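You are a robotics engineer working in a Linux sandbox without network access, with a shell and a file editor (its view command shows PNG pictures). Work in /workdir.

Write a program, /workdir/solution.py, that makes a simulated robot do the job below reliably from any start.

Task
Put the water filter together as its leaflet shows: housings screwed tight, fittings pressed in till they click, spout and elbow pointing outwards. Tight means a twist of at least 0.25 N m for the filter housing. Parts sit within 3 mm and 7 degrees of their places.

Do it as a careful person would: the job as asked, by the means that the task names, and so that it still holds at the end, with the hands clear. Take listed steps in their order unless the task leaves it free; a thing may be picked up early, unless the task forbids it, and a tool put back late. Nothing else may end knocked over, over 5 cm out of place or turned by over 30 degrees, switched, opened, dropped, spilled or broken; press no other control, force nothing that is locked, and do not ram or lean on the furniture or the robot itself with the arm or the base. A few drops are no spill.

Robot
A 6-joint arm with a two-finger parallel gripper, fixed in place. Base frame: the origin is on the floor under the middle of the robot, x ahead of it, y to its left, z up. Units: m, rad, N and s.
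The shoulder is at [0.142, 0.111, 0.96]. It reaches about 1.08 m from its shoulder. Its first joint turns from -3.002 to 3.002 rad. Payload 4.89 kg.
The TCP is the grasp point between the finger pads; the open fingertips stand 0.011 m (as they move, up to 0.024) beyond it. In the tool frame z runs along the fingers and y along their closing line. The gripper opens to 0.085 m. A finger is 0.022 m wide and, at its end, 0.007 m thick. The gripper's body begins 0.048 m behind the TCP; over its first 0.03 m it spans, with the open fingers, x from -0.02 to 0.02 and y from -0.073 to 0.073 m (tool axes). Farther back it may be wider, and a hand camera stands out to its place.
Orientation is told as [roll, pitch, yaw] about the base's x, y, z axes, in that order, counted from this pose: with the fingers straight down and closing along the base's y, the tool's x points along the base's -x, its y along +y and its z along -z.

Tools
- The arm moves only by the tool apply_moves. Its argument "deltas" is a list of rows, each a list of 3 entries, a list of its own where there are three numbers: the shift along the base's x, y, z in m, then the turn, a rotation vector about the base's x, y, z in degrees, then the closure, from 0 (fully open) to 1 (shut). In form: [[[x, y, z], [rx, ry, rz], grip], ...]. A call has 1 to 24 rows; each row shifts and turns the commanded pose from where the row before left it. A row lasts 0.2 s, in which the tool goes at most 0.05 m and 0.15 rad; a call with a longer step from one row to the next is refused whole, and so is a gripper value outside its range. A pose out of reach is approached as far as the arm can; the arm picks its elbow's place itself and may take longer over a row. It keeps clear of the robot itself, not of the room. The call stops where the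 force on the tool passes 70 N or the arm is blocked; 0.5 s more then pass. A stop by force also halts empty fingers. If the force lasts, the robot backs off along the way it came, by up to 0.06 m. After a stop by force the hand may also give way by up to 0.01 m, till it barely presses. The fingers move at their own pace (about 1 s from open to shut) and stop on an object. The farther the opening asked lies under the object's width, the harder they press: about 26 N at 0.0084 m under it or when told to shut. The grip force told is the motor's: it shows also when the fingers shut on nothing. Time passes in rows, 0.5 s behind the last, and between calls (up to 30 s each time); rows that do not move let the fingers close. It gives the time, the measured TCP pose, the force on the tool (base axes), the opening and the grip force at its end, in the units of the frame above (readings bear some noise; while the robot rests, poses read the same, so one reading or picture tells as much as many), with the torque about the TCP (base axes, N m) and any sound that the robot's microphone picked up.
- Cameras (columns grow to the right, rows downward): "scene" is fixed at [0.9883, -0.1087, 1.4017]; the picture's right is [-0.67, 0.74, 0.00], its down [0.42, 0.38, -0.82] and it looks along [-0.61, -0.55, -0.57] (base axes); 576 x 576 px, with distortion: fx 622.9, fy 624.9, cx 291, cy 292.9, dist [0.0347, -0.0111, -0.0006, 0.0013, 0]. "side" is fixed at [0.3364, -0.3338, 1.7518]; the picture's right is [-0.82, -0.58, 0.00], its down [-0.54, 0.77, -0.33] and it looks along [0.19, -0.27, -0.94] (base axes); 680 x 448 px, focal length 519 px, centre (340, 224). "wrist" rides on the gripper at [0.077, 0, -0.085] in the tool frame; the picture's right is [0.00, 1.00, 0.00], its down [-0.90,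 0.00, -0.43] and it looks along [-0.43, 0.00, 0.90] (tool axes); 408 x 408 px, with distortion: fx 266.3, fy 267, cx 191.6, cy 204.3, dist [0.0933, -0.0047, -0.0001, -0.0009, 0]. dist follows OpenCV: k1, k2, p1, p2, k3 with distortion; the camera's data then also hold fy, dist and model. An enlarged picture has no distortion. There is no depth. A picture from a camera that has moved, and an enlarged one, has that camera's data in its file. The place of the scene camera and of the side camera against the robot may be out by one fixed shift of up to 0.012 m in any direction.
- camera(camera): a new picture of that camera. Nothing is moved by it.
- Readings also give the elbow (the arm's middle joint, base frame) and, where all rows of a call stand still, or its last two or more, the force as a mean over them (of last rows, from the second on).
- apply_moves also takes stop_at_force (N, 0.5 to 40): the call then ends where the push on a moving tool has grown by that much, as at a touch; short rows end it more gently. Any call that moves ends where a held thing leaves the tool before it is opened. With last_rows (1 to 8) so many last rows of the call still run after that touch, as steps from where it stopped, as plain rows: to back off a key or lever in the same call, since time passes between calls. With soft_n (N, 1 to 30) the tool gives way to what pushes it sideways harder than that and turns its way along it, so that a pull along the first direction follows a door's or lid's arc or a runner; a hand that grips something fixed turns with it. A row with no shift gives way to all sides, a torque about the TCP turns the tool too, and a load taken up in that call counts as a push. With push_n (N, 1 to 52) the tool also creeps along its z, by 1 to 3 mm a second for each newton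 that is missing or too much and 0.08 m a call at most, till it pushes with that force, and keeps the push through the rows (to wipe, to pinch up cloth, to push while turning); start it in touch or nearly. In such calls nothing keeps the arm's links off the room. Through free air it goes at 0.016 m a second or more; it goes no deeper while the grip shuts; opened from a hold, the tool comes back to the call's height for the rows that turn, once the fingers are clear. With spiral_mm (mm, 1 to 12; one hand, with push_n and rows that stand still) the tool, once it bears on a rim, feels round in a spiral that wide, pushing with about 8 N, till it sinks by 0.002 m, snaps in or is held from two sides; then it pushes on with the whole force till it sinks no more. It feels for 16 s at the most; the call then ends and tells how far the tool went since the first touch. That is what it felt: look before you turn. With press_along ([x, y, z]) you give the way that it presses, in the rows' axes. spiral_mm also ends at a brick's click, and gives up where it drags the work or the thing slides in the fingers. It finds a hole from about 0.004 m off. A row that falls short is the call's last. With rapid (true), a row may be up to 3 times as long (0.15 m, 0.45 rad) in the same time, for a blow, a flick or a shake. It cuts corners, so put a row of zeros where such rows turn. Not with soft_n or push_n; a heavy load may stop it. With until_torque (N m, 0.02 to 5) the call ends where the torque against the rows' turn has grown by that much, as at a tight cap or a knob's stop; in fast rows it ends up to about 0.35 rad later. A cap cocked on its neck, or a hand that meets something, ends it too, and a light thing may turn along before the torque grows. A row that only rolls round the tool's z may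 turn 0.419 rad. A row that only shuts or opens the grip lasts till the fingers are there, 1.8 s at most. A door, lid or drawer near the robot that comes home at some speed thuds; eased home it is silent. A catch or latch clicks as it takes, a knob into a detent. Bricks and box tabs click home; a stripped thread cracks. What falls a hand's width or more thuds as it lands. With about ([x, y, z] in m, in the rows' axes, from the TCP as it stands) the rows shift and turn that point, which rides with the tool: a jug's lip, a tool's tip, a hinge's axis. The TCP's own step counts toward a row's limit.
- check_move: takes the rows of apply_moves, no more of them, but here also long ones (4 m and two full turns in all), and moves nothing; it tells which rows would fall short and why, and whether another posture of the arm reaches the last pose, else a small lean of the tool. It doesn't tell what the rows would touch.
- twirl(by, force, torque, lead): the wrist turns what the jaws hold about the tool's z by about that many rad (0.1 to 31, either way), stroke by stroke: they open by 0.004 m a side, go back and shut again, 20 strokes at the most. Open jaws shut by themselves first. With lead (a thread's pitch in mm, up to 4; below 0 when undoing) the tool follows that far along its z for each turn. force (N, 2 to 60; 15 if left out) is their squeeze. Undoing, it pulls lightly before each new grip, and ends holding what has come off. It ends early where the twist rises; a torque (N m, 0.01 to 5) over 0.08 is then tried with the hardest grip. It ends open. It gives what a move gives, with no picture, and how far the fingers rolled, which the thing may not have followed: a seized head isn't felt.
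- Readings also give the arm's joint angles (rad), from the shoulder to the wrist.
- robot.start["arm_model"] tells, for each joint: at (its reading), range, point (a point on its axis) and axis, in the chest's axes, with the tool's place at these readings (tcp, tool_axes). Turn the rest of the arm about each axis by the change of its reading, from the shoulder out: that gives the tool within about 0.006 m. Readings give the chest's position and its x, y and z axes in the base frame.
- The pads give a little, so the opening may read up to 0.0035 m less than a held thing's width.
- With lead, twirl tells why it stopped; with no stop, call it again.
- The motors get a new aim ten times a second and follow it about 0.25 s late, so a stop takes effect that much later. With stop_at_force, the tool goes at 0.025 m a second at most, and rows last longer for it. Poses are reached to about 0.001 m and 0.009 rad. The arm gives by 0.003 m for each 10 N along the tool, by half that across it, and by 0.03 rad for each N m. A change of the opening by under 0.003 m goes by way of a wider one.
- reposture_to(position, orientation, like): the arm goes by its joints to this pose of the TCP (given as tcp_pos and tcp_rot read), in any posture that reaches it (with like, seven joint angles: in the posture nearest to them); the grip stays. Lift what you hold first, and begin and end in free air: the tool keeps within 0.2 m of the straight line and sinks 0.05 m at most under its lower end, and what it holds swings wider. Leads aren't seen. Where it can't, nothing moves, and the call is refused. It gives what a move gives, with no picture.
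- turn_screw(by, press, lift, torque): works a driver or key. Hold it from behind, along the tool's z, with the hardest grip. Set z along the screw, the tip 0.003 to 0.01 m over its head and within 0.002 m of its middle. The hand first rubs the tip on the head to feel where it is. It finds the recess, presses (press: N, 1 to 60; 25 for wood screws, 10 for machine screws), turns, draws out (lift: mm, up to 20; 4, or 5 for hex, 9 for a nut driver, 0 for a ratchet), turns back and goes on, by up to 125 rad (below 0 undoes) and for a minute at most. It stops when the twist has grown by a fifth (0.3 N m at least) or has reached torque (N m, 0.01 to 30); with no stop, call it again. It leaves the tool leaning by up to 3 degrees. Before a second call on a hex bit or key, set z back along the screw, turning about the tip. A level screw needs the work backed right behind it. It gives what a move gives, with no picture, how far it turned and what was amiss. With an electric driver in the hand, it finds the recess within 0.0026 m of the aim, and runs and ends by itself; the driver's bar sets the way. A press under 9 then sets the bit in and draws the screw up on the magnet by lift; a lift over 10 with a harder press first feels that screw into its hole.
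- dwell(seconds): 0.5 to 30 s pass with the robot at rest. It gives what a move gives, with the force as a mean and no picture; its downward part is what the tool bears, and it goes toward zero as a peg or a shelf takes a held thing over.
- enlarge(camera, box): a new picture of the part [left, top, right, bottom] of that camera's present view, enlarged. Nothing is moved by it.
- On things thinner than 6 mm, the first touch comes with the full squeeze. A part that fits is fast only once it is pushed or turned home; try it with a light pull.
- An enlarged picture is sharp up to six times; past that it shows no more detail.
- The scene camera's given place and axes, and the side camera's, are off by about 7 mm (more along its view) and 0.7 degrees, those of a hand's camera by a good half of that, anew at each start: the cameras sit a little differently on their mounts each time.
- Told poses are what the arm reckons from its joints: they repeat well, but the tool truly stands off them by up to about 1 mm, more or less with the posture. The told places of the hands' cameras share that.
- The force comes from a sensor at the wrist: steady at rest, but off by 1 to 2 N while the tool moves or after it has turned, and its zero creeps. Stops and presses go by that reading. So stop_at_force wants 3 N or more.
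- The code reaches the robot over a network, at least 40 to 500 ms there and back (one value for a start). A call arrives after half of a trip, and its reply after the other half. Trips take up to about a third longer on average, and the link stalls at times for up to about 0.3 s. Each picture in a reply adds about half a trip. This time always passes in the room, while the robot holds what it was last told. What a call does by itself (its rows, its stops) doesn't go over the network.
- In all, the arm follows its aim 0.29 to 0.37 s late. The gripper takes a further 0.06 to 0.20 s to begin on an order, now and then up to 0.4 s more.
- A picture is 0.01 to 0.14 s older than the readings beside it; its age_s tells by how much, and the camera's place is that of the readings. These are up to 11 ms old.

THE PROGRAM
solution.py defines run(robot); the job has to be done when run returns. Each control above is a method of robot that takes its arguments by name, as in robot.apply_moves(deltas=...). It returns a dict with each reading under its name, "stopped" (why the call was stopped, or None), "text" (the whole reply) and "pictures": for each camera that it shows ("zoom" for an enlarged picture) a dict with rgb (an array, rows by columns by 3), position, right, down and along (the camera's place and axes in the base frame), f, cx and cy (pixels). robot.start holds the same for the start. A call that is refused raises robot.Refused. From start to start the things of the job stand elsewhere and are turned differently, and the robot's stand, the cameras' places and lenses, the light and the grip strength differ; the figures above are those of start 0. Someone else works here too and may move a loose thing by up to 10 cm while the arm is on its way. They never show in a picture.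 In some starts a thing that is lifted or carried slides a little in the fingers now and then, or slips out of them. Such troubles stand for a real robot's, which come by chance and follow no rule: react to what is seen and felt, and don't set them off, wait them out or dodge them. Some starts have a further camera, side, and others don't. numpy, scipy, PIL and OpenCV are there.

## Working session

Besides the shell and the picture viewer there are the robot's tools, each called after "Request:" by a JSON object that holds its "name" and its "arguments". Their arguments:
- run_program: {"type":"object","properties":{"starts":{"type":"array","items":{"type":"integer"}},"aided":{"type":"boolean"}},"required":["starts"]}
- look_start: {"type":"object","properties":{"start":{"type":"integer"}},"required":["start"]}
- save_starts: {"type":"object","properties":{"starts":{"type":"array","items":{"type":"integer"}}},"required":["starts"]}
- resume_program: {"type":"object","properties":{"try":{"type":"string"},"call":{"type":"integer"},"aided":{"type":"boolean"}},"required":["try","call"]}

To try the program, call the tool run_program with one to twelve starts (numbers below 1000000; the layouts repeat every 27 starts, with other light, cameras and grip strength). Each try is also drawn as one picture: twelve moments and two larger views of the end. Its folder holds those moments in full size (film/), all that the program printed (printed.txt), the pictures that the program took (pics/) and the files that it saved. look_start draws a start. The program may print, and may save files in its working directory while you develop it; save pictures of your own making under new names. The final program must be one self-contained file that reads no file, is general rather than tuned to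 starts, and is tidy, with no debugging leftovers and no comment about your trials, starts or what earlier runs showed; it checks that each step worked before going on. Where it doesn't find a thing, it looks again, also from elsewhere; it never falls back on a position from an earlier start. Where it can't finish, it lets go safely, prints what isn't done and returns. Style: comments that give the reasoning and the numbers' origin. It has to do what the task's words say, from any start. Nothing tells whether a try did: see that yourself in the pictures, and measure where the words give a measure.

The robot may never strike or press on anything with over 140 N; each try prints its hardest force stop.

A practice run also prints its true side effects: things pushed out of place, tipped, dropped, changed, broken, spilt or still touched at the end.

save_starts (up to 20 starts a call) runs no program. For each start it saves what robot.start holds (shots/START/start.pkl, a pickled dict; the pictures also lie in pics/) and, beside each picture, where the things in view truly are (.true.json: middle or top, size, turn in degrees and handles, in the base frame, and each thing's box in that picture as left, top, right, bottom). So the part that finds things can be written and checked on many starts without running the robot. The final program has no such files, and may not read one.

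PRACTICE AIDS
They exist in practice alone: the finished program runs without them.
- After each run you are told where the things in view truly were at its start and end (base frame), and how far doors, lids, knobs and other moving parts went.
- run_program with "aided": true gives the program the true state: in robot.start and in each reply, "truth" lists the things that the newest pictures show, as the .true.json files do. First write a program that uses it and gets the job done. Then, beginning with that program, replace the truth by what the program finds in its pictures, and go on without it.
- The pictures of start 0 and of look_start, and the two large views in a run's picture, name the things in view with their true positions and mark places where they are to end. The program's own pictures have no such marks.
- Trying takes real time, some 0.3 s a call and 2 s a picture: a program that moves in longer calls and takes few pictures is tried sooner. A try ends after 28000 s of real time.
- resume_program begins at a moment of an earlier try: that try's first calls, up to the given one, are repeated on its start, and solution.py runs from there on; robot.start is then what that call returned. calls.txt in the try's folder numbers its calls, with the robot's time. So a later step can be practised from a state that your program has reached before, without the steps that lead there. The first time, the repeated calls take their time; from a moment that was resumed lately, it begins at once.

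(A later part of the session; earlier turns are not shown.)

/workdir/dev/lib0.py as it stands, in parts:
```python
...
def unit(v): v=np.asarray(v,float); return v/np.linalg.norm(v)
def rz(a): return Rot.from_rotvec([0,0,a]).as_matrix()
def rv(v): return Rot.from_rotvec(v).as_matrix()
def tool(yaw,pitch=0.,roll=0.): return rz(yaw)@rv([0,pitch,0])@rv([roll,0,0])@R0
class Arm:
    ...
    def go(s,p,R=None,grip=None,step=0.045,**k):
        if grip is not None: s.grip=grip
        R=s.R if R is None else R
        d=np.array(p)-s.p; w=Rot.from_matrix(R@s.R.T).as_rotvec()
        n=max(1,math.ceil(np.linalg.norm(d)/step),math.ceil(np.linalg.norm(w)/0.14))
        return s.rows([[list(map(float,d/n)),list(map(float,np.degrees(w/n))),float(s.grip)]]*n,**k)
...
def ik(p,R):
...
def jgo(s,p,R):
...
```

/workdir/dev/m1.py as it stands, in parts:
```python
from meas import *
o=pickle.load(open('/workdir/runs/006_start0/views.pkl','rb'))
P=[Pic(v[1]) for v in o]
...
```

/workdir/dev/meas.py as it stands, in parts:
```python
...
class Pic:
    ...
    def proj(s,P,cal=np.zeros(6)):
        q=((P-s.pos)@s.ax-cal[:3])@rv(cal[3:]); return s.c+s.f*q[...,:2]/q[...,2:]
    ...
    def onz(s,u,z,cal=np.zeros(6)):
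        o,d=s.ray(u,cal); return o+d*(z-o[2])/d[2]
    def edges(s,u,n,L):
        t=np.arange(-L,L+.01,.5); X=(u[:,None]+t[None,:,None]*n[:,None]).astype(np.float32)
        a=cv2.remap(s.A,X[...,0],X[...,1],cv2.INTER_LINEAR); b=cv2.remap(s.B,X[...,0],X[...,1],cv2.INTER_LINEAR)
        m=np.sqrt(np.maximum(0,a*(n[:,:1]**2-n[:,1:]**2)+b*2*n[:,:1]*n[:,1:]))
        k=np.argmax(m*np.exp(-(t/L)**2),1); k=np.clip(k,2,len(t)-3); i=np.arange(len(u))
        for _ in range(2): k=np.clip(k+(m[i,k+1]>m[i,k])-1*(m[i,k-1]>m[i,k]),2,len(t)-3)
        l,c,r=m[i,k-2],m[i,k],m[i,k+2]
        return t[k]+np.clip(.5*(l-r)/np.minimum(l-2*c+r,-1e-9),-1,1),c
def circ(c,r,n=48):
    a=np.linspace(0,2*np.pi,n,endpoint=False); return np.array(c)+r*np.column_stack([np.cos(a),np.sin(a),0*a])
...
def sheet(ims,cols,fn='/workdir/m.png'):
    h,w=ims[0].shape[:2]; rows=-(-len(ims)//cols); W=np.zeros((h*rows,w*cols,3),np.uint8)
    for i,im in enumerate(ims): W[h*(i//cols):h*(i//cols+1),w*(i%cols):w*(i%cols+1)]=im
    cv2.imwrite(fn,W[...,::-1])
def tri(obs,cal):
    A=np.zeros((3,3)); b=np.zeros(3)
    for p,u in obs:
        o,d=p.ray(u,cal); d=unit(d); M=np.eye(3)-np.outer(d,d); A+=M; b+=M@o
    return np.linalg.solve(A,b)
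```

View /workdir/m.png

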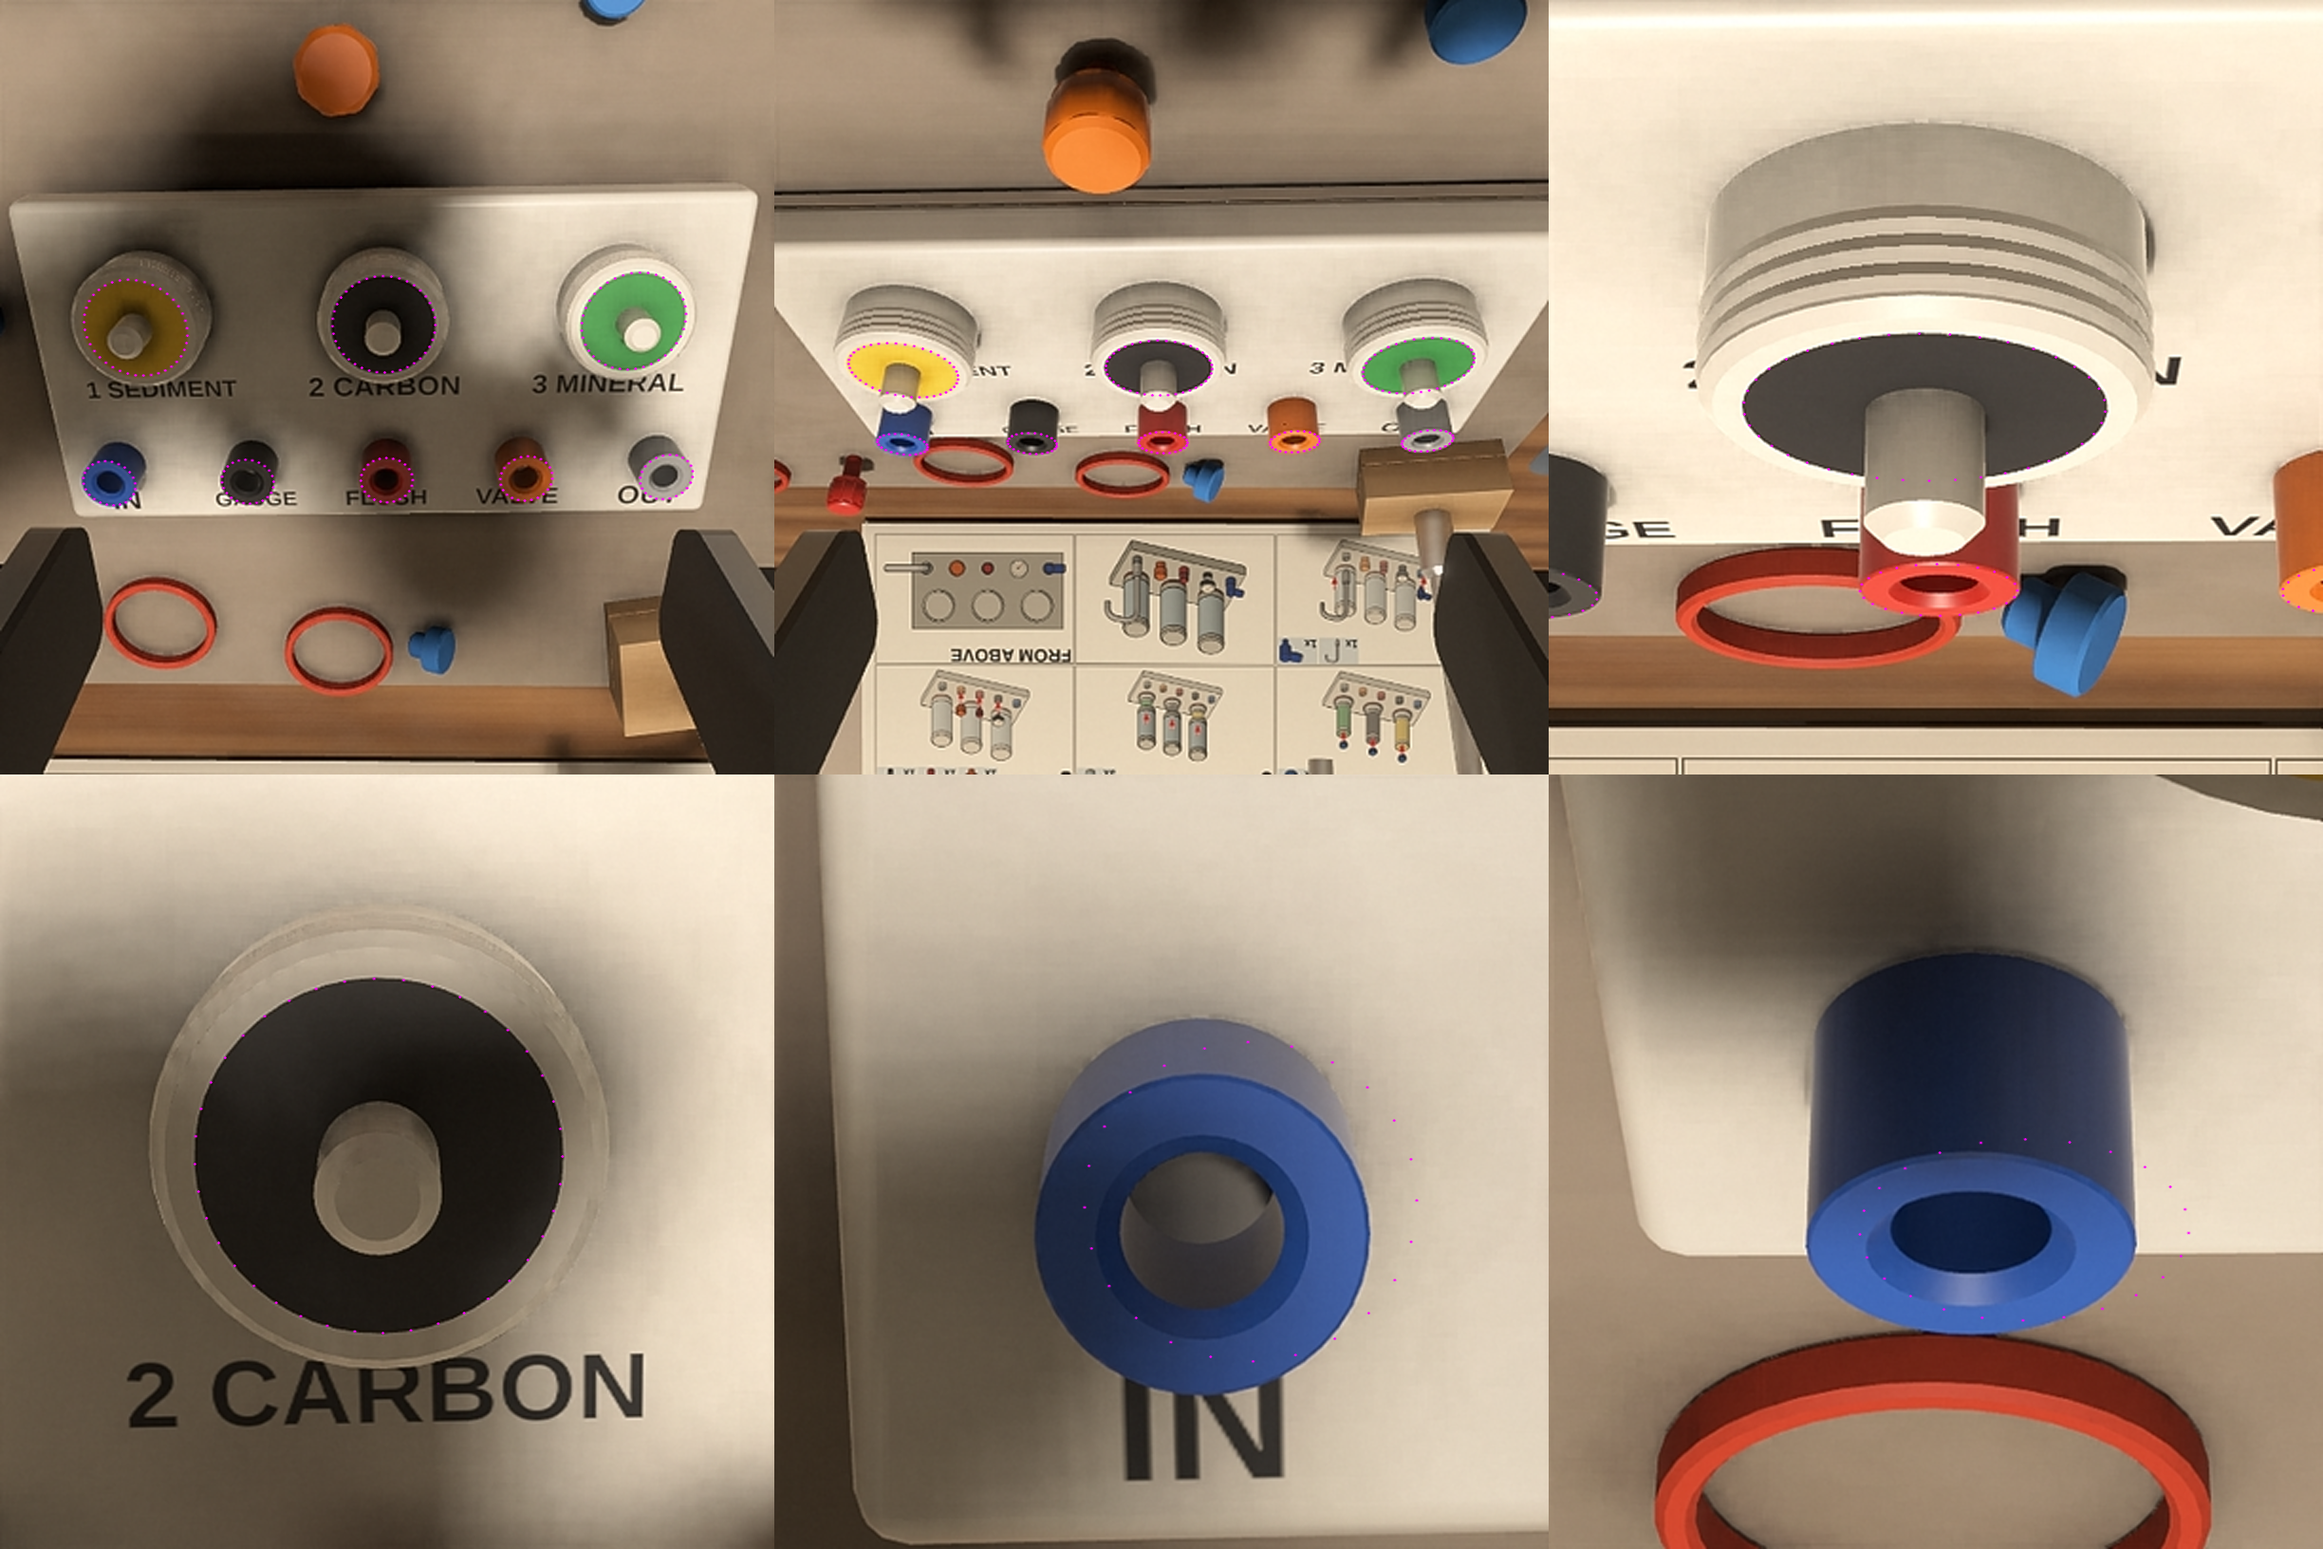

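```bash
cd /workdir/dev; cat > m2.py <<'E'
from meas import *
np.set_printoptions(suppress=True,linewidth=200)
o=pickle.load(open('/workdir/runs/006_start0/views.pkl','rb'))
P=[Pic(v[1]) for v in o][:10]
def curves(x):
    g=x[9:]/1000; C=[]
    for k in(-1,0,1): C.append(circ([k*g[0],g[1],g[2]],g[3],40))
    for k in range(-2,3):
        C.append(circ([k*g[4],-.040,g[5]],g[6],40))
    return [c@rz(x[8]).T+[x[6],x[7],.74] for c in C]
x=np.array([0.0006,-0.0018,0.0024,-0.004,-0.0009,-0.0015,0.4608,-0.6611,0.0188,87.8928,26.827,46.9191,18.132,54.8682,42.337,10.2248]); ee=np.zeros(30)
for L in(4,4,3,2,2):
    obs=[]
    for i,p in enumerate(P):
        for k,C in enumerate(curves(x)):
            u=p.proj(C,x[:6]+np.append(ee[3*i:3*i+3]*1e-3,[0,0,0])); t=np.roll(u,-1,0)-np.roll(u,1,0); n=np.column_stack([t[:,1],-t[:,0]]); n/=np.linalg.norm(n,axis=1)[:,None]
            ok=(u>5).all(1)&(u<403).all(1)
            if k>=3: ok&=(((C-C.mean(0))@(C.mean(0)-p.pos))>0)
            if i==6 and k!=1: continue
            if ok.sum()<5: continue
            d,w=p.edges(u[ok],n[ok],L*max(1,p.f/500)); obs.append((i,k,ok,n[ok],u[ok]+d[:,None]*n[ok],np.minimum(1,w/.08)*min(1,800/p.f)))
    def res(y):
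        C=curves(y[:16]); e=y[16:].reshape(-1,3)
        return np.concatenate([((P[i].proj(C[k][ok],y[:6]+np.append(e[i]*1e-3,[0,0,0]))-t)*n).sum(1)*w for i,k,ok,n,t,w in obs]+[y[16:]/.2]*4)
    r=least_squares(res,np.append(x,ee),loss='soft_l1',f_scale=1,x_scale='jac'); x=r.x[:16]; ee=r.x[16:]
    print(np.round(x,4),np.median(abs(r.fun)))
print(np.round(ee.reshape(-1,3),2).tolist())
np.save('cal0.npy',x[:9])
E
python3 m2.py
```

```text
[-0.     -0.0012  0.0018 -0.0029  0.0013 -0.0044  0.4608 -0.6611  0.0221 87.9204 26.9387 47.462  18.2322 54.9327 43.0821 10.2895] 0.15430801530755234
[-0.     -0.0011  0.0018 -0.0027  0.0014 -0.0045  0.4608 -0.6611  0.0222 87.938  26.9548 47.4595 18.2395 54.9358 43.1695 10.2694] 0.14958501714413247
[-0.     -0.0011  0.0018 -0.0027  0.0014 -0.0045  0.4608 -0.6611  0.0222 87.9472 26.9528 47.4629 18.2407 54.9404 43.1859 10.2599] 0.14649228762948358
[-0.     -0.0011  0.0018 -0.0028  0.0014 -0.0045  0.4608 -0.6611  0.0223 87.9498 26.9486 47.4569 18.2424 54.942  43.1414 10.2665] 0.1441791891812361
[-0.     -0.0011  0.0018 -0.0028  0.0014 -0.0045  0.4608 -0.6611  0.0223 87.9489 26.9467 47.4577 18.2419 54.9435 43.132  10.2682] 0.14383888037766704
[[-0.04, 0.13, -0.05], [0.06, 0.22, -0.07], [0.05, -0.01, -0.02], [0.01, 0.0, 0.01], [0.07, -0.16, 0.03], [-0.03, 0.02, -0.0], [-0.11, -0.03, 0.02], [-0.06, -0.01, 0.08], [-0.05, -0.08, 0.01], [0.1, -0.03, 0.0]]
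```

```bash
cd /workdir/dev; cat > m3.py <<'E'
from meas import *
np.set_printoptions(suppress=True,linewidth=200,precision=2)
cal=np.load('cal0.npy')[:6]
o4={v[0]:Pic(v[2]) for v in pickle.load(open('/workdir/runs/004_start0/views.pkl','rb'))}
o6=[Pic(v[1]) for v in pickle.load(open('/workdir/runs/006_start0/views.pkl','rb'))]
def section(p,xy,w,z0,z1,k,az=None):
    """resample on the vertical plane through xy that faces the camera; k px per mm"""
    d=np.array([*xy,0])-p.pos; d[2]=0; d=unit(d); s=np.cross(d,Z) if az is None else np.array([math.cos(az),math.sin(az),0])
    r,z=np.meshgrid(np.arange(-w,w,1/k),np.arange(z1,z0,-1/k))
    u=p.proj(np.array([*xy,.74])+r[...,None]*s/1000+z[...,None]*Z/1000,cal).astype(np.float32)
    im=cv2.remap((255*(p.rgb/255.)**.7).astype(np.uint8),u[...,0],u[...,1],cv2.INTER_CUBIC); g=im.copy(); st=5 if k>5 else 10
    for a in range(-(int(w)//st)*st,int(w),st): cv2.line(g,(int((a+w)*k),0),(int((a+w)*k),2000),(0,255,0) if a else (255,255,0))
    for a in range(0,int(z1),st): cv2.line(g,(0,int((z1-a)*k)),(2000,int((z1-a)*k)),(0,255,0) if a%(2*st) else (255,255,0)); cv2.putText(im,str(a),(0,int((z1-a)*k)),0,.45,(255,255,255))
    im=cv2.addWeighted(im,.75,g,.25,0); out=np.zeros((560,400,3),np.uint8); im=im[:560,:400]; out[:im.shape[0],:im.shape[1]]=im; return out
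if __name__=='__main__':
    print('meter',o4['meter'].onz((199.5,311),.779,cal)*1000, 'bung',o4['meter'].onz((349,392),.759,cal)*1000)
    print('valve',tri([(o4['valve'],(174,299)),(o4['base'],(206,53)),(o6[1],(336,101)),(o6[4],(50,167))],cal)*1000)
    print('stopper',o4['stopper'].onz((205,263),.772,cal)*1000)
    print('cart',o4['cart'].onz((204,335),.838,cal)*1000,'housing',o4['housing'].onz((204,357),.878,cal)*1000)
    for nm,a,b in(('collar top',(253,134),(244,153)),('block hole',(254,97),(245,122)),('tip',(136,268),(152,247)),('c1',(193,38),(180,112)),('c2',(310,63),(310,122)),('c3',(308,122),(246,170))):
        print(nm,tri([(o6[14],a),(o6[15],b)],cal)*1000)
    for nm,a,b in(('h1',(36,204),(37,205)),('h4',(211,205),(211,206)),('h6',(328,206),(327,206)),('corner',(350,181),(356,190)),('corner2',(350,230),(353,221))):
        print(nm,tri([(o6[11],a),(o6[12],b)],cal)*1000)
    print([ (o6[11].onz((x,205),.76,cal)*1000) for x in(36,94,153,211,270,328)])
    print('hole',[o6[13].onz(u,.76,cal)*1000 for u in((203,203),(296,203),(249,157),(249,250),(200,50),(200,356))])
    print('port',[o6[8].onz(u,.7832,cal)*1000 for u in((137,240),(314,240),(167,240),(283,240),(181,240),(268,240))])
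E
python3 m3.py
```

```text
meter [ 263.29 -559.27  779.  ] bung [ 295.97 -641.7   759.  ]
valve [ 444.59 -551.42  772.45]
stopper [ 287.21 -809.89  772.  ]
cart [ 625.5  -456.15  838.  ] housing [ 134.69 -502.8   878.  ]
collar top [ 610.68 -822.29  800.53]
block hole [ 612.56 -821.52  771.71]
tip [ 539.08 -834.33  892.91]
c1 [ 573.63 -831.47  748.76]
c2 [ 645.07 -787.69  770.42]
c3 [ 654.   -849.92  775.9 ]
h1 [ 290.91 -490.05  761.37]
h4 [ 446.17 -489.6   762.18]
h6 [ 549.76 -489.72  761.75]
corner [ 568.13 -467.58  760.57]
corner2 [ 574.5  -509.78  764.04]
[array([ 290.01, -491.04,  760.  ]), array([ 341.72, -490.63,  760.  ]), array([ 394.34, -490.22,  760.  ]), array([ 446.07, -489.8 ,  760.  ]), array([ 498.71, -489.39,  760.  ]), array([ 550.46, -488.98,  760.  ])]
hole [array([ 439.51, -489.92,  760.  ]), array([ 453.  , -489.88,  760.  ]), array([ 446.16, -483.23,  760.  ]), array([ 446.2 , -496.72,  760.  ]), array([ 439.01, -467.76,  760.  ]), array([ 439.14, -512.13,  760.  ])]
port [array([ 341.44, -702.99,  783.2 ]), array([ 362.43, -702.99,  783.2 ]), array([ 344.99, -702.99,  783.2 ]), array([ 358.75, -702.99,  783.2 ]), array([ 346.65, -702.99,  783.2 ]), array([ 356.97, -702.99,  783.2 ])]
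```

```bash
cd /workdir/dev; cat > m4.py <<'E'
from m3 import *
ims=[section(o4['meter'],(.2635,-.560),20,-8,48,10),
section(o4['meter'],(.2962,-.646),20,-8,48,10),
section(o4['valve'],(.4446,-.5514),20,-8,48,10),
section(o4['stopper'],(.287,-.812),20,-8,48,10),
section(o4['cart'],(.6255,-.461),40,-10,112,4.5),
section(o4['housing'],(.1347,-.508),45,-15,152,3.3),
section(o6[6],(.4602,-.6341),25,10,70,8),
section(o6[14],(.6115,-.822),110,0,230,1.8,az=math.radians(10))]
sheet(ims,4)
E
python3 m4.py
```

```text
(no output)
```

View /workdir/m.png

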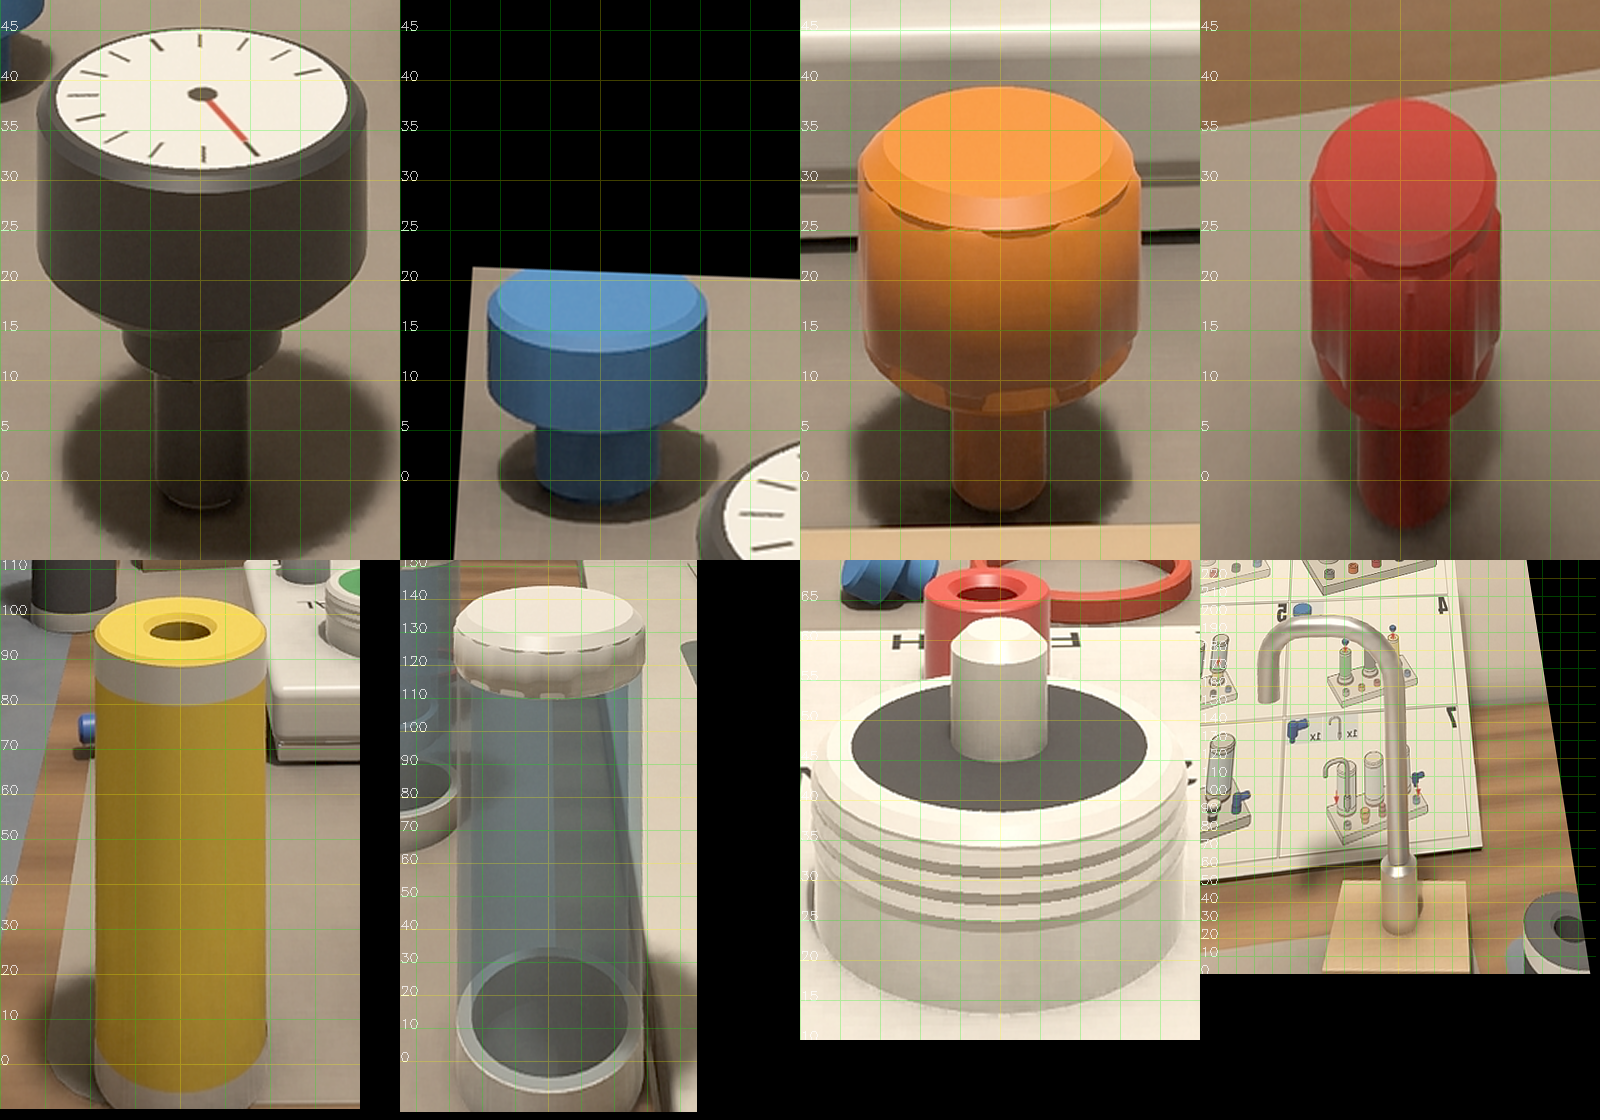

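```bash
cd /workdir/dev; cat > m5.py <<'E'
from meas import *
import json
def ortho(p,o,yaw,z,w,h,res):
    x,y=np.meshgrid((np.arange(w)-w/2)*res,(h/2-np.arange(h))*res)
    Pw=np.dstack([x,y,0*x])@rz(yaw).T+[*o,z]; u=p.proj(Pw).astype(np.float32)
    return cv2.remap(p.rgb,u[...,0],u[...,1],cv2.INTER_LINEAR)
def rack(p,c):
    best=(-1e9,)
    im=ortho(p,c,0,.762,300,300,.003).astype(np.float32)+8; L=np.log(im); f=np.minimum(L[...,0]-L[...,2],.8)*0+L[...,0]
    for a in np.radians(np.arange(0,180,1.)):
        x,y=np.meshgrid((np.arange(141)-70)*3.,(70-np.arange(141))*3.); X=x*np.cos(a)+y*np.sin(a); Y=-x*np.sin(a)+y*np.cos(a)
        Xm=abs(X-52*np.clip(np.round(X/52),-3,3)); r=np.hypot(Xm,Y)
        K=(r<5)*-1./(r<5).sum()+((r>8)&(r<16))/((r>8)&(r<16)).sum()
        s=cv2.filter2D(f,-1,K.astype(np.float32)); s[cv2.erode((im.sum(2)>25).astype(np.uint8),np.ones((21,21)))==0]=0
        w=cv2.filter2D(((L[...,0]-L[...,2]>.35)&(L[...,0]-L[...,2]<1)).astype(np.float32),-1,(((r>8)&(r<16))/((r>8)&(r<16)).sum()).astype(np.float32)); s*=w**3
        k=np.unravel_index(s.argmax(),s.shape)
        if s[k]>best[0]: best=(s[k],c[0]+(k[1]-150)*.003,c[1]+(150-k[0])*.003,a)
    return best
ims=[]
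for s in range(17):
    st=pickle.load(open(f'/workdir/shots/{s}/start.pkl','rb')); p=Pic(st['pictures']['side'])
    b=json.load(open(f'/workdir/shots/{s}/pics/000_side.true.json'))['things'][0]['centre']
    sc,x,y,a=rack(p,b[:2])
    if (rz(a)[:2,1]@(np.array(b[:2])-[x,y]))<0: a+=np.pi
    print(s,round(sc,2),round(x,3),round(y,3),round(math.degrees(a)),'base in rack',np.round(rz(a)[:2,:2].T@(np.array(b[:2])-[x,y]),3),'robot',np.round(rz(a)[:2,:2].T@(np.array([.06,0])-[x,y]),3))
    im=ortho(p,np.array([x,y])+rz(a)[:2,1]*.22,a,.745,400,270,.003)
    for k in range(0,400,33): im[:,k+2]=im[:,k+2]*.7+[0,70,0]
    for k in range(8,270,33): im[k]=im[k]*.7+[0,70,0]
    ims.append(im)
sheet(ims[:16],4)
E
python3 m5.py
```

```text
0 0.53 0.396 -0.487 180 base in rack [-0.066  0.174] robot [ 0.336 -0.487]
1 0.59 0.382 0.498 270 base in rack [-0.009  0.177] robot [ 0.498 -0.322]
2 0.23 0.793 -0.998 110 base in rack [0.446 0.208] robot [1.189 0.347]
3 0.77 0.444 -0.442 180 base in rack [0.003 0.129] robot [ 0.384 -0.442]
4 0.42 0.385 0.501 270 base in rack [0.006 0.165] robot [ 0.501 -0.325]
5 0.45 0.394 0.442 270 base in rack [0.003 0.165] robot [ 0.442 -0.334]
6 0.43 0.447 -0.438 180 base in rack [-0.039  0.165] robot [ 0.387 -0.438]
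7 0.61 0.389 -0.444 180 base in rack [0.015 0.141] robot [ 0.329 -0.444]
8 0.69 0.406 0.458 268 base in rack [-0.023  0.14 ] robot [ 0.47 -0.33]
9 0.5 0.374 -0.229 225 base in rack [-0.008  0.17 ] robot [ 0.06  -0.384]
10 0.38 0.448 -0.489 180 base in rack [-0.006  0.147] robot [ 0.388 -0.489]
11 0.44 0.498 -0.44 180 base in rack [0.015 0.18 ] robot [ 0.438 -0.44 ]
12 0.6 0.394 0.469 270 base in rack [0.024 0.156] robot [ 0.469 -0.334]
13 0.85 0.397 0.507 270 base in rack [0.024 0.159] robot [ 0.507 -0.337]
14 0.47 0.455 -0.505 180 base in rack [0.048 0.204] robot [ 0.395 -0.505]
15 0.61 0.488 0.45 270 base in rack [0.024 0.159] robot [ 0.45  -0.428]
16 0.54 0.392 0.504 270 base in rack [0.009 0.156] robot [ 0.504 -0.332]
```

View /workdir/m.png

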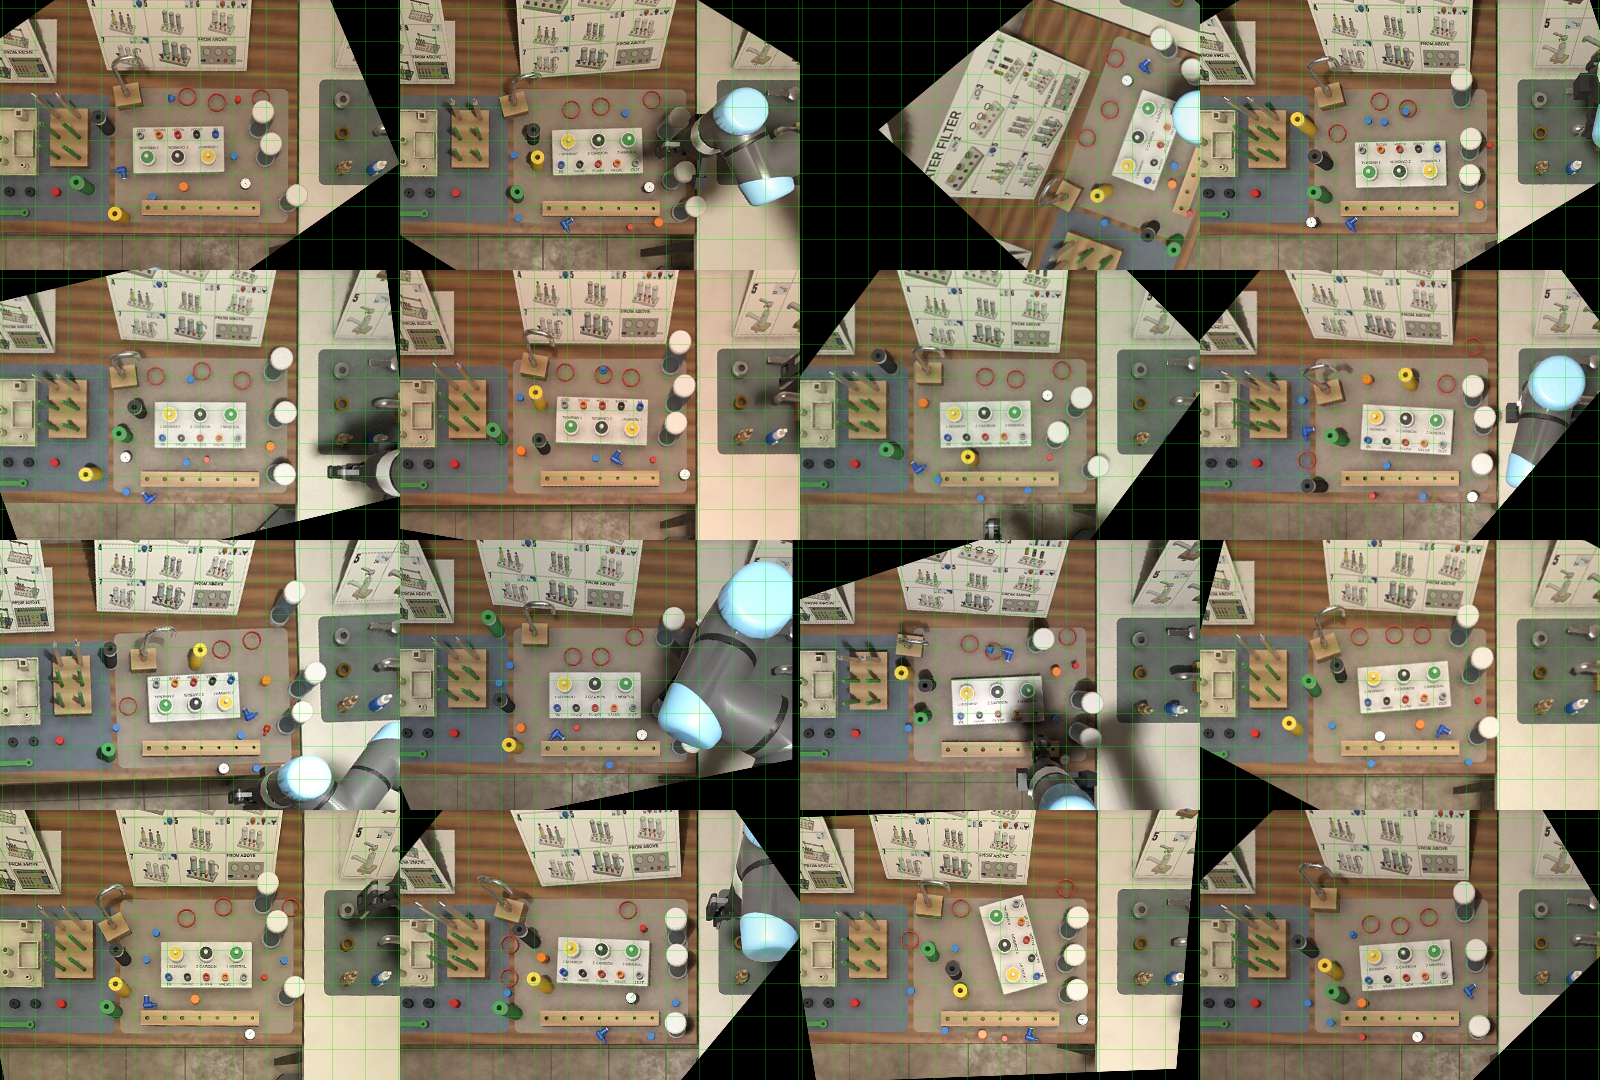

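```bash
cd /workdir
cat >> dev/lib0.py <<'E'
class Arm2(Arm):
    def __init__(s,robot):
        Arm.__init__(s,robot); s.cp=Arm.p.fget(s); s.cR=Arm.R.fget(s); s.out=[]
    p=property(lambda s:s.cp); R=property(lambda s:s.cR)
    def sync(s): s.cp=Arm.p.fget(s); s.cR=Arm.R.fget(s)
    def rows(s,rows,**k):
        for i in range(0,len(rows),24):
            s.last=s.r.apply_moves(deltas=rows[i:i+24],**k)
            if s.last['stopped'] or 'push_n' in k or any('reach' in x for x in s.last): s.sync(); break
            for d,w,g in rows[i:i+24]: s.cp=s.cp+d; s.cR=rv(np.radians(w))@s.cR
        return s.last
    def setgrip(s,w):
        s.grip=float(np.clip(1-w/.0853,0,1)); s.rows([[[0,0,0],[0,0,0],s.grip]])
    def say(s,tag):
        l=s.last; print(tag,'| cmd',np.round(s.cp,4),'|',' ; '.join(x for x in l['text'].split('\n') if not x.startswith(('joint','chest','elbow'))))
    def shot(s,name,P=None,half=None,cam='wrist'):
        c=dict(s.r.start['pictures'][cam]); H,W=c['rgb'].shape[:2]
        if cam=='wrist':
            c['position']=s.p+s.R@[.077,0,-.0844]; c['along']=s.R@[-.4295,0,.903]; c['right']=s.R[:,1]; c['down']=np.cross(c['along'],c['right'])
        box=[0,0,W,H]
        if P is not None:
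            u=proj(c,P); h=int(min(H/2,half*c['f']/((np.array(P)-c['position'])@c['along']))); u=np.clip(u,h,[W-h,H-h]).astype(int); box=[int(v) for v in(u[0]-h,u[1]-h,u[0]+h,u[1]+h)]
        z=s.r.enlarge(camera=cam,box=box)['pictures']['zoom']
        if cam=='wrist':
            d=np.array([.077,0,-.0844]); x=-.903*z['down']-.4295*z['along']; Rc=np.column_stack([x,z['right'],np.cross(x,z['right'])])
            print('   shot',name,'cam-cmd mm',np.round((z['position']-Rc@d-s.p)*1e3,2),'read-cmd',np.round((np.array(s.last['tcp_pos'])-s.p)*1e3,2),'rot',np.round(Rot.from_matrix(Rc@s.R.T).as_rotvec(),4))
        s.out.append((name,z,s.p,s.R,s.last['opening'])); pickle.dump(s.out,open('views.pkl','wb'))
def tip(w): return .024-(.057-math.sqrt(.057**2-(w/2-.0055)**2))
E
cat > solution.py <<'E'
import sys,os; sys.path.insert(0,'/workdir/dev')
from lib0 import *
def run(robot):
    a=Arm2(robot); T=.74; t0=time.time()
    def B(x,y,z): return np.array([.4608,-.6611,T])+rz(.0223)@[x,y,z]
    def up(z): a.go([*a.p[:2],z])
    def pick(xy,ztip,w,R,pre,H):
        p=np.array([*xy,T+ztip])-R[:,2]*tip(w)
        a.grip=1-(w+pre)/.0853; a.jgo([*p[:2],H],R); a.go(p+[0,0,.06]); a.shot('pre',p+[0,0,-.02],.06); a.go(p); a.say('down')
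        a.setgrip(0); a.say('closed'); up(H); a.say('up'); a.shot('held'); return p-[*xy,T]
    N=B(.088,.027,0)
    off=pick((.3495,-.812),.0012,.054,tool(0),.012,.93)
    a.jgo([*N[:2],.93],tool(0)); a.go(N+off+[0,0,.066]); a.shot('over'); a.go(N+off+[0,0,.051]); a.go(N+off+[0,0,.025],stop_at_force=4); a.say('seal'); print(a.p-N-off)
    a.setgrip(.062); up(.93); a.shot('seal',N+[0,0,.03],.04)
    off=pick((.7323,-.547),.068,.037,tool(-1.0),.02,.93)
    a.jgo([*N[:2],.93],tool(-1.0)); a.go(N+off+[0,0,.07]); a.shot('over'); a.shot('overS',N+[0,0,.08],.08,'scene'); a.go(N+off+[0,0,.040],stop_at_force=6); a.say('cart'); print(a.p-N-off)
    a.rows([[[0,0,0],[0,0,0],1.]]*10,push_n=20); a.say('cart push'); print(a.p-N-off)
    a.setgrip(.05); up(.97); a.shot('cart',N+[0,0,.14],.04)
    off=pick((.5373,-.524),.011,.022,tool(-1.57),.012,.94)
    a.jgo([*N[:2],.94],tool(-1.57)); a.go(N+off+[0,0,.151]); a.shot('over',N+[0,0,.15],.035); a.shot('overS',N+[0,0,.15],.04,'scene'); a.go(N+off+[0,0,.128],stop_at_force=5); a.say('bung'); print(a.p-N-off)
    for f in (10,20):
        a.rows([[[0,0,0],[0,0,0],1.]]*8,push_n=f); a.say('bung push'); print(a.p-N-off)
    a.setgrip(.04); up(.97); a.shot('bung',N+[0,0,.15],.04);a.shot('bungS',N+[0,0,.15],.04,'scene')
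    off=pick((.1345,-.508),.113,.056,tool(-1.57),.016,1.04)
    a.jgo([*N[:2],1.04],tool(-1.57)); a.shot('over',N+[0,0,.16],.05);a.shot('overS',N+[0,0,.17],.08,'scene'); a.go(N+off+[0,0,.07]); a.shot('over2',N+[0,0,.06],.05); a.go(N+off+[0,0,.03],stop_at_force=5); a.say('housing'); print(a.p-N-off,time.time()-t0)
    a.shot('hS',N+[0,0,.04],.04,'scene')
    for k in range(2):
        a.last=robot.twirl(by=20,force=25,torque=.35,lead=3); a.sync(); a.say('twirl'); print(a.p-N-off,time.time()-t0); a.shot('hS',N+[0,0,.04],.04,'scene')
    a.setgrip(.08); up(1.0)
    R=tool(math.pi/2,math.radians(18)); R1=tool(-math.pi/2,math.radians(18))
    off=pick((.4446,-.5514),.020,.028,R1,.016,.98)
    V=B(.055,-.04,0)
    print(ik(V+off+[0,0,.05],R),ik(V+off+[0,0,.05],R1))
    V=B(.055,-.04,0)
    a.jgo([V[0]-.05,V[1]+.05,.97],R1); a.go([V[0]-.055,V[1],.93]); V=B(-.055,-.04,0)
    a.go(V+off+[0,0,.05]); a.shot('over',V+[0,0,.055],.035); a.shot('overS',V+[0,0,.055],.04,'scene')
    a.go(V+off+[0,0,.025],stop_at_force=5); a.say('valve'); print(a.p-V-off)
    for f in (8,8,8):
        a.go(a.p-[0,0,.005],stop_at_force=f,step=.002); a.say('valve push'); print(a.p-V-off)
    a.shot('in',V+[0,0,.055],.035)
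    a.setgrip(.045); up(.95); a.shot('valveS',V+[0,0,.055],.04,'scene')
E
```

```text
(no output)
```

Request:
{"name": "run_program", "arguments": {"starts": [0]}}

```text
start 0: the program ran to its end; ended at 201 s after 89 calls; force stops 0; side effects: none; picture: runs/007_start0/film.png
truly, at the start (base frame, m): filter base middle [0.462, -0.661, 0.771], turned 1.0 degrees; housing seal middle [0.439, -0.829, 0.743], turned -57.0 degrees; sediment cartridge middle [0.626, -0.461, 0.789], turned -9.0 degrees; cartridge bung middle [0.538, -0.524, 0.749], turned 61.0 degrees; housing seal middle [0.35, -0.812, 0.743], turned -27.0 degrees; carbon cartridge middle [0.674, -0.726, 0.789], turned 112.0 degrees; cartridge bung middle [0.485, -0.821, 0.749], turned 136.0 degrees; housing seal middle [0.216, -0.825, 0.743], turned -139.0 degrees; mineral cartridge middle [0.733, -0.547, 0.789], turned -125.0 degrees; cartridge bung middle [0.297, -0.646, 0.749], turned -169.0 degrees; filter housing middle [0.135, -0.508, 0.809], turned -10.0 degrees; filter housing middle [0.204, -0.644, 0.809], turned 75.0 degrees; filter housing middle [0.226, -0.728, 0.809], turned -9.0 degrees; inlet elbow middle [0.639, -0.595, 0.749], turned -80.0 degrees; pressure meter middle [0.264, -0.56, 0.76], turned -112.0 degrees; flush stopper middle [0.287, -0.812, 0.756], turned 102.0 degrees
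truly, at the end (base frame, m): filter base middle [0.462, -0.661, 0.771], turned 1.0 degrees; housing seal middle [0.439, -0.829, 0.743], turned -57.0 degrees; sediment cartridge middle [0.626, -0.461, 0.789], turned -9.0 degrees; cartridge bung middle [0.549, -0.632, 0.812], turned 60.0 degrees; housing seal middle [0.549, -0.632, 0.771], turned -26.0 degrees; carbon cartridge middle [0.674, -0.726, 0.789], turned 112.0 degrees; cartridge bung middle [0.485, -0.821, 0.749], turned 136.0 degrees; housing seal middle [0.216, -0.825, 0.743], turned -139.0 degrees; mineral cartridge middle [0.683, -0.597, 0.758], turned -40.0 degrees; cartridge bung middle [0.297, -0.646, 0.749], turned -169.0 degrees; filter housing middle [0.549, -0.632, 0.844], turned -23.0 degrees; filter housing middle [0.204, -0.644, 0.809], turned 75.0 degrees; filter housing middle [0.226, -0.728, 0.809], turned -9.0 degrees; inlet elbow middle [0.619, -0.528, 0.749], turned 81.0 degrees; pressure meter middle [0.264, -0.56, 0.76], turned -112.0 degrees; flush stopper middle [0.287, -0.812, 0.756], turned 102.0 degrees
7824] ; tcp_rot: [0.0, 0.314, -1.573] ; ft_force: [0.2, 1.1, -0.9] ; mean force: [0.23, 1.11, -1.05] ; ft_torque: [-0.11, 0.05, -0.01] ; opening: 0.0266 ; finger_force: 25.8
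up | cmd [ 0.4446 -0.5586  0.98  ] | time: 183.2 ; tcp_pos: [0.4443, -0.5577, 0.9809] ; tcp_rot: [-0.002, 0.314, -1.573] ; ft_force: [0.3, 1.0, -2.3] ; ft_torque: [-0.04, 0.04, -0.02] ; opening: 0.0266 ; finger_force: 25.9
   shot held cam-cmd mm [-1.03  0.2   0.57] read-cmd [-0.3   0.92  0.9 ] rot [-0.0007  0.0015 -0.0015]
[-1.11793376  0.89210438  1.19165638  2.36801613  1.70641942 -2.70816592] [-1.19070737  1.28681788  0.25264282  1.24641686  1.45589743  0.36311396]
   shot over cam-cmd mm [-0.39 -0.08  0.5 ] read-cmd [0.39 0.74 0.18] rot [-0.0016  0.0014 -0.0009]
valve | cmd [ 0.4066 -0.7092  0.8113] | time: 191.2 ; tcp_pos: [0.4066, -0.7092, 0.8113] ; tcp_rot: [0.0, 0.314, -1.573] ; ft_force: [0.2, 0.1, 1.0] ; ft_torque: [-0.04, 0.03, -0.01] ; opening: 0.0266 ; finger_force: 26.0 ; stopped in row 1: the force on the tool changed by as much as was asked; the commanded pose now lies on the row's line, as far along as the tool got
[-0.0001056   0.00033591  0.02908079]
valve push | cmd [ 0.4065 -0.7092  0.8113] | time: 192.9 ; tcp_pos: [0.4065, -0.7092, 0.8113] ; tcp_rot: [0.0, 0.314, -1.573] ; ft_force: [-0.1, 0.0, 0.6] ; ft_torque: [-0.01, -0.01, -0.01] ; opening: 0.0266 ; finger_force: 25.9 ; stopped in row 3: the force on the tool changed by as much as was asked; the commanded pose now lies on the row's line, as far along as the tool got
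[-0.0002056   0.00033591  0.02908079]
valve push | cmd [ 0.4065 -0.7092  0.8113] | time: 194.6 ; tcp_pos: [0.4065, -0.7092, 0.8113] ; tcp_rot: [0.0, 0.314, -1.573] ; ft_force: [0.2, -0.1, 0.5] ; ft_torque: [0.0, 0.03, 0.0] ; opening: 0.0266 ; finger_force: 25.8 ; stopped in row 3: the force on the tool changed by as much as was asked; the commanded pose now lies on the row's line, as far along as the tool got
[-0.0002056   0.00033591  0.02908079]
valve push | cmd [ 0.4065 -0.7092  0.8113] | time: 196.3 ; tcp_pos: [0.4065, -0.7092, 0.8113] ; tcp_rot: [0.0, 0.314, -1.573] ; ft_force: [-0.1, -0.1, 0.3] ; ft_torque: [0.02, -0.02, -0.01] ; opening: 0.0266 ; finger_force: 25.5 ; stopped in row 3: the force on the tool changed by as much as was asked; the commanded pose now lies on the row's line, as far along as the tool got
[-0.0002056   0.00033591  0.02908079]
   shot in cam-cmd mm [-0.59 -0.46  0.2 ] read-cmd [0. 0. 0.] rot [-0.0009  0.0012  0.0008]
```

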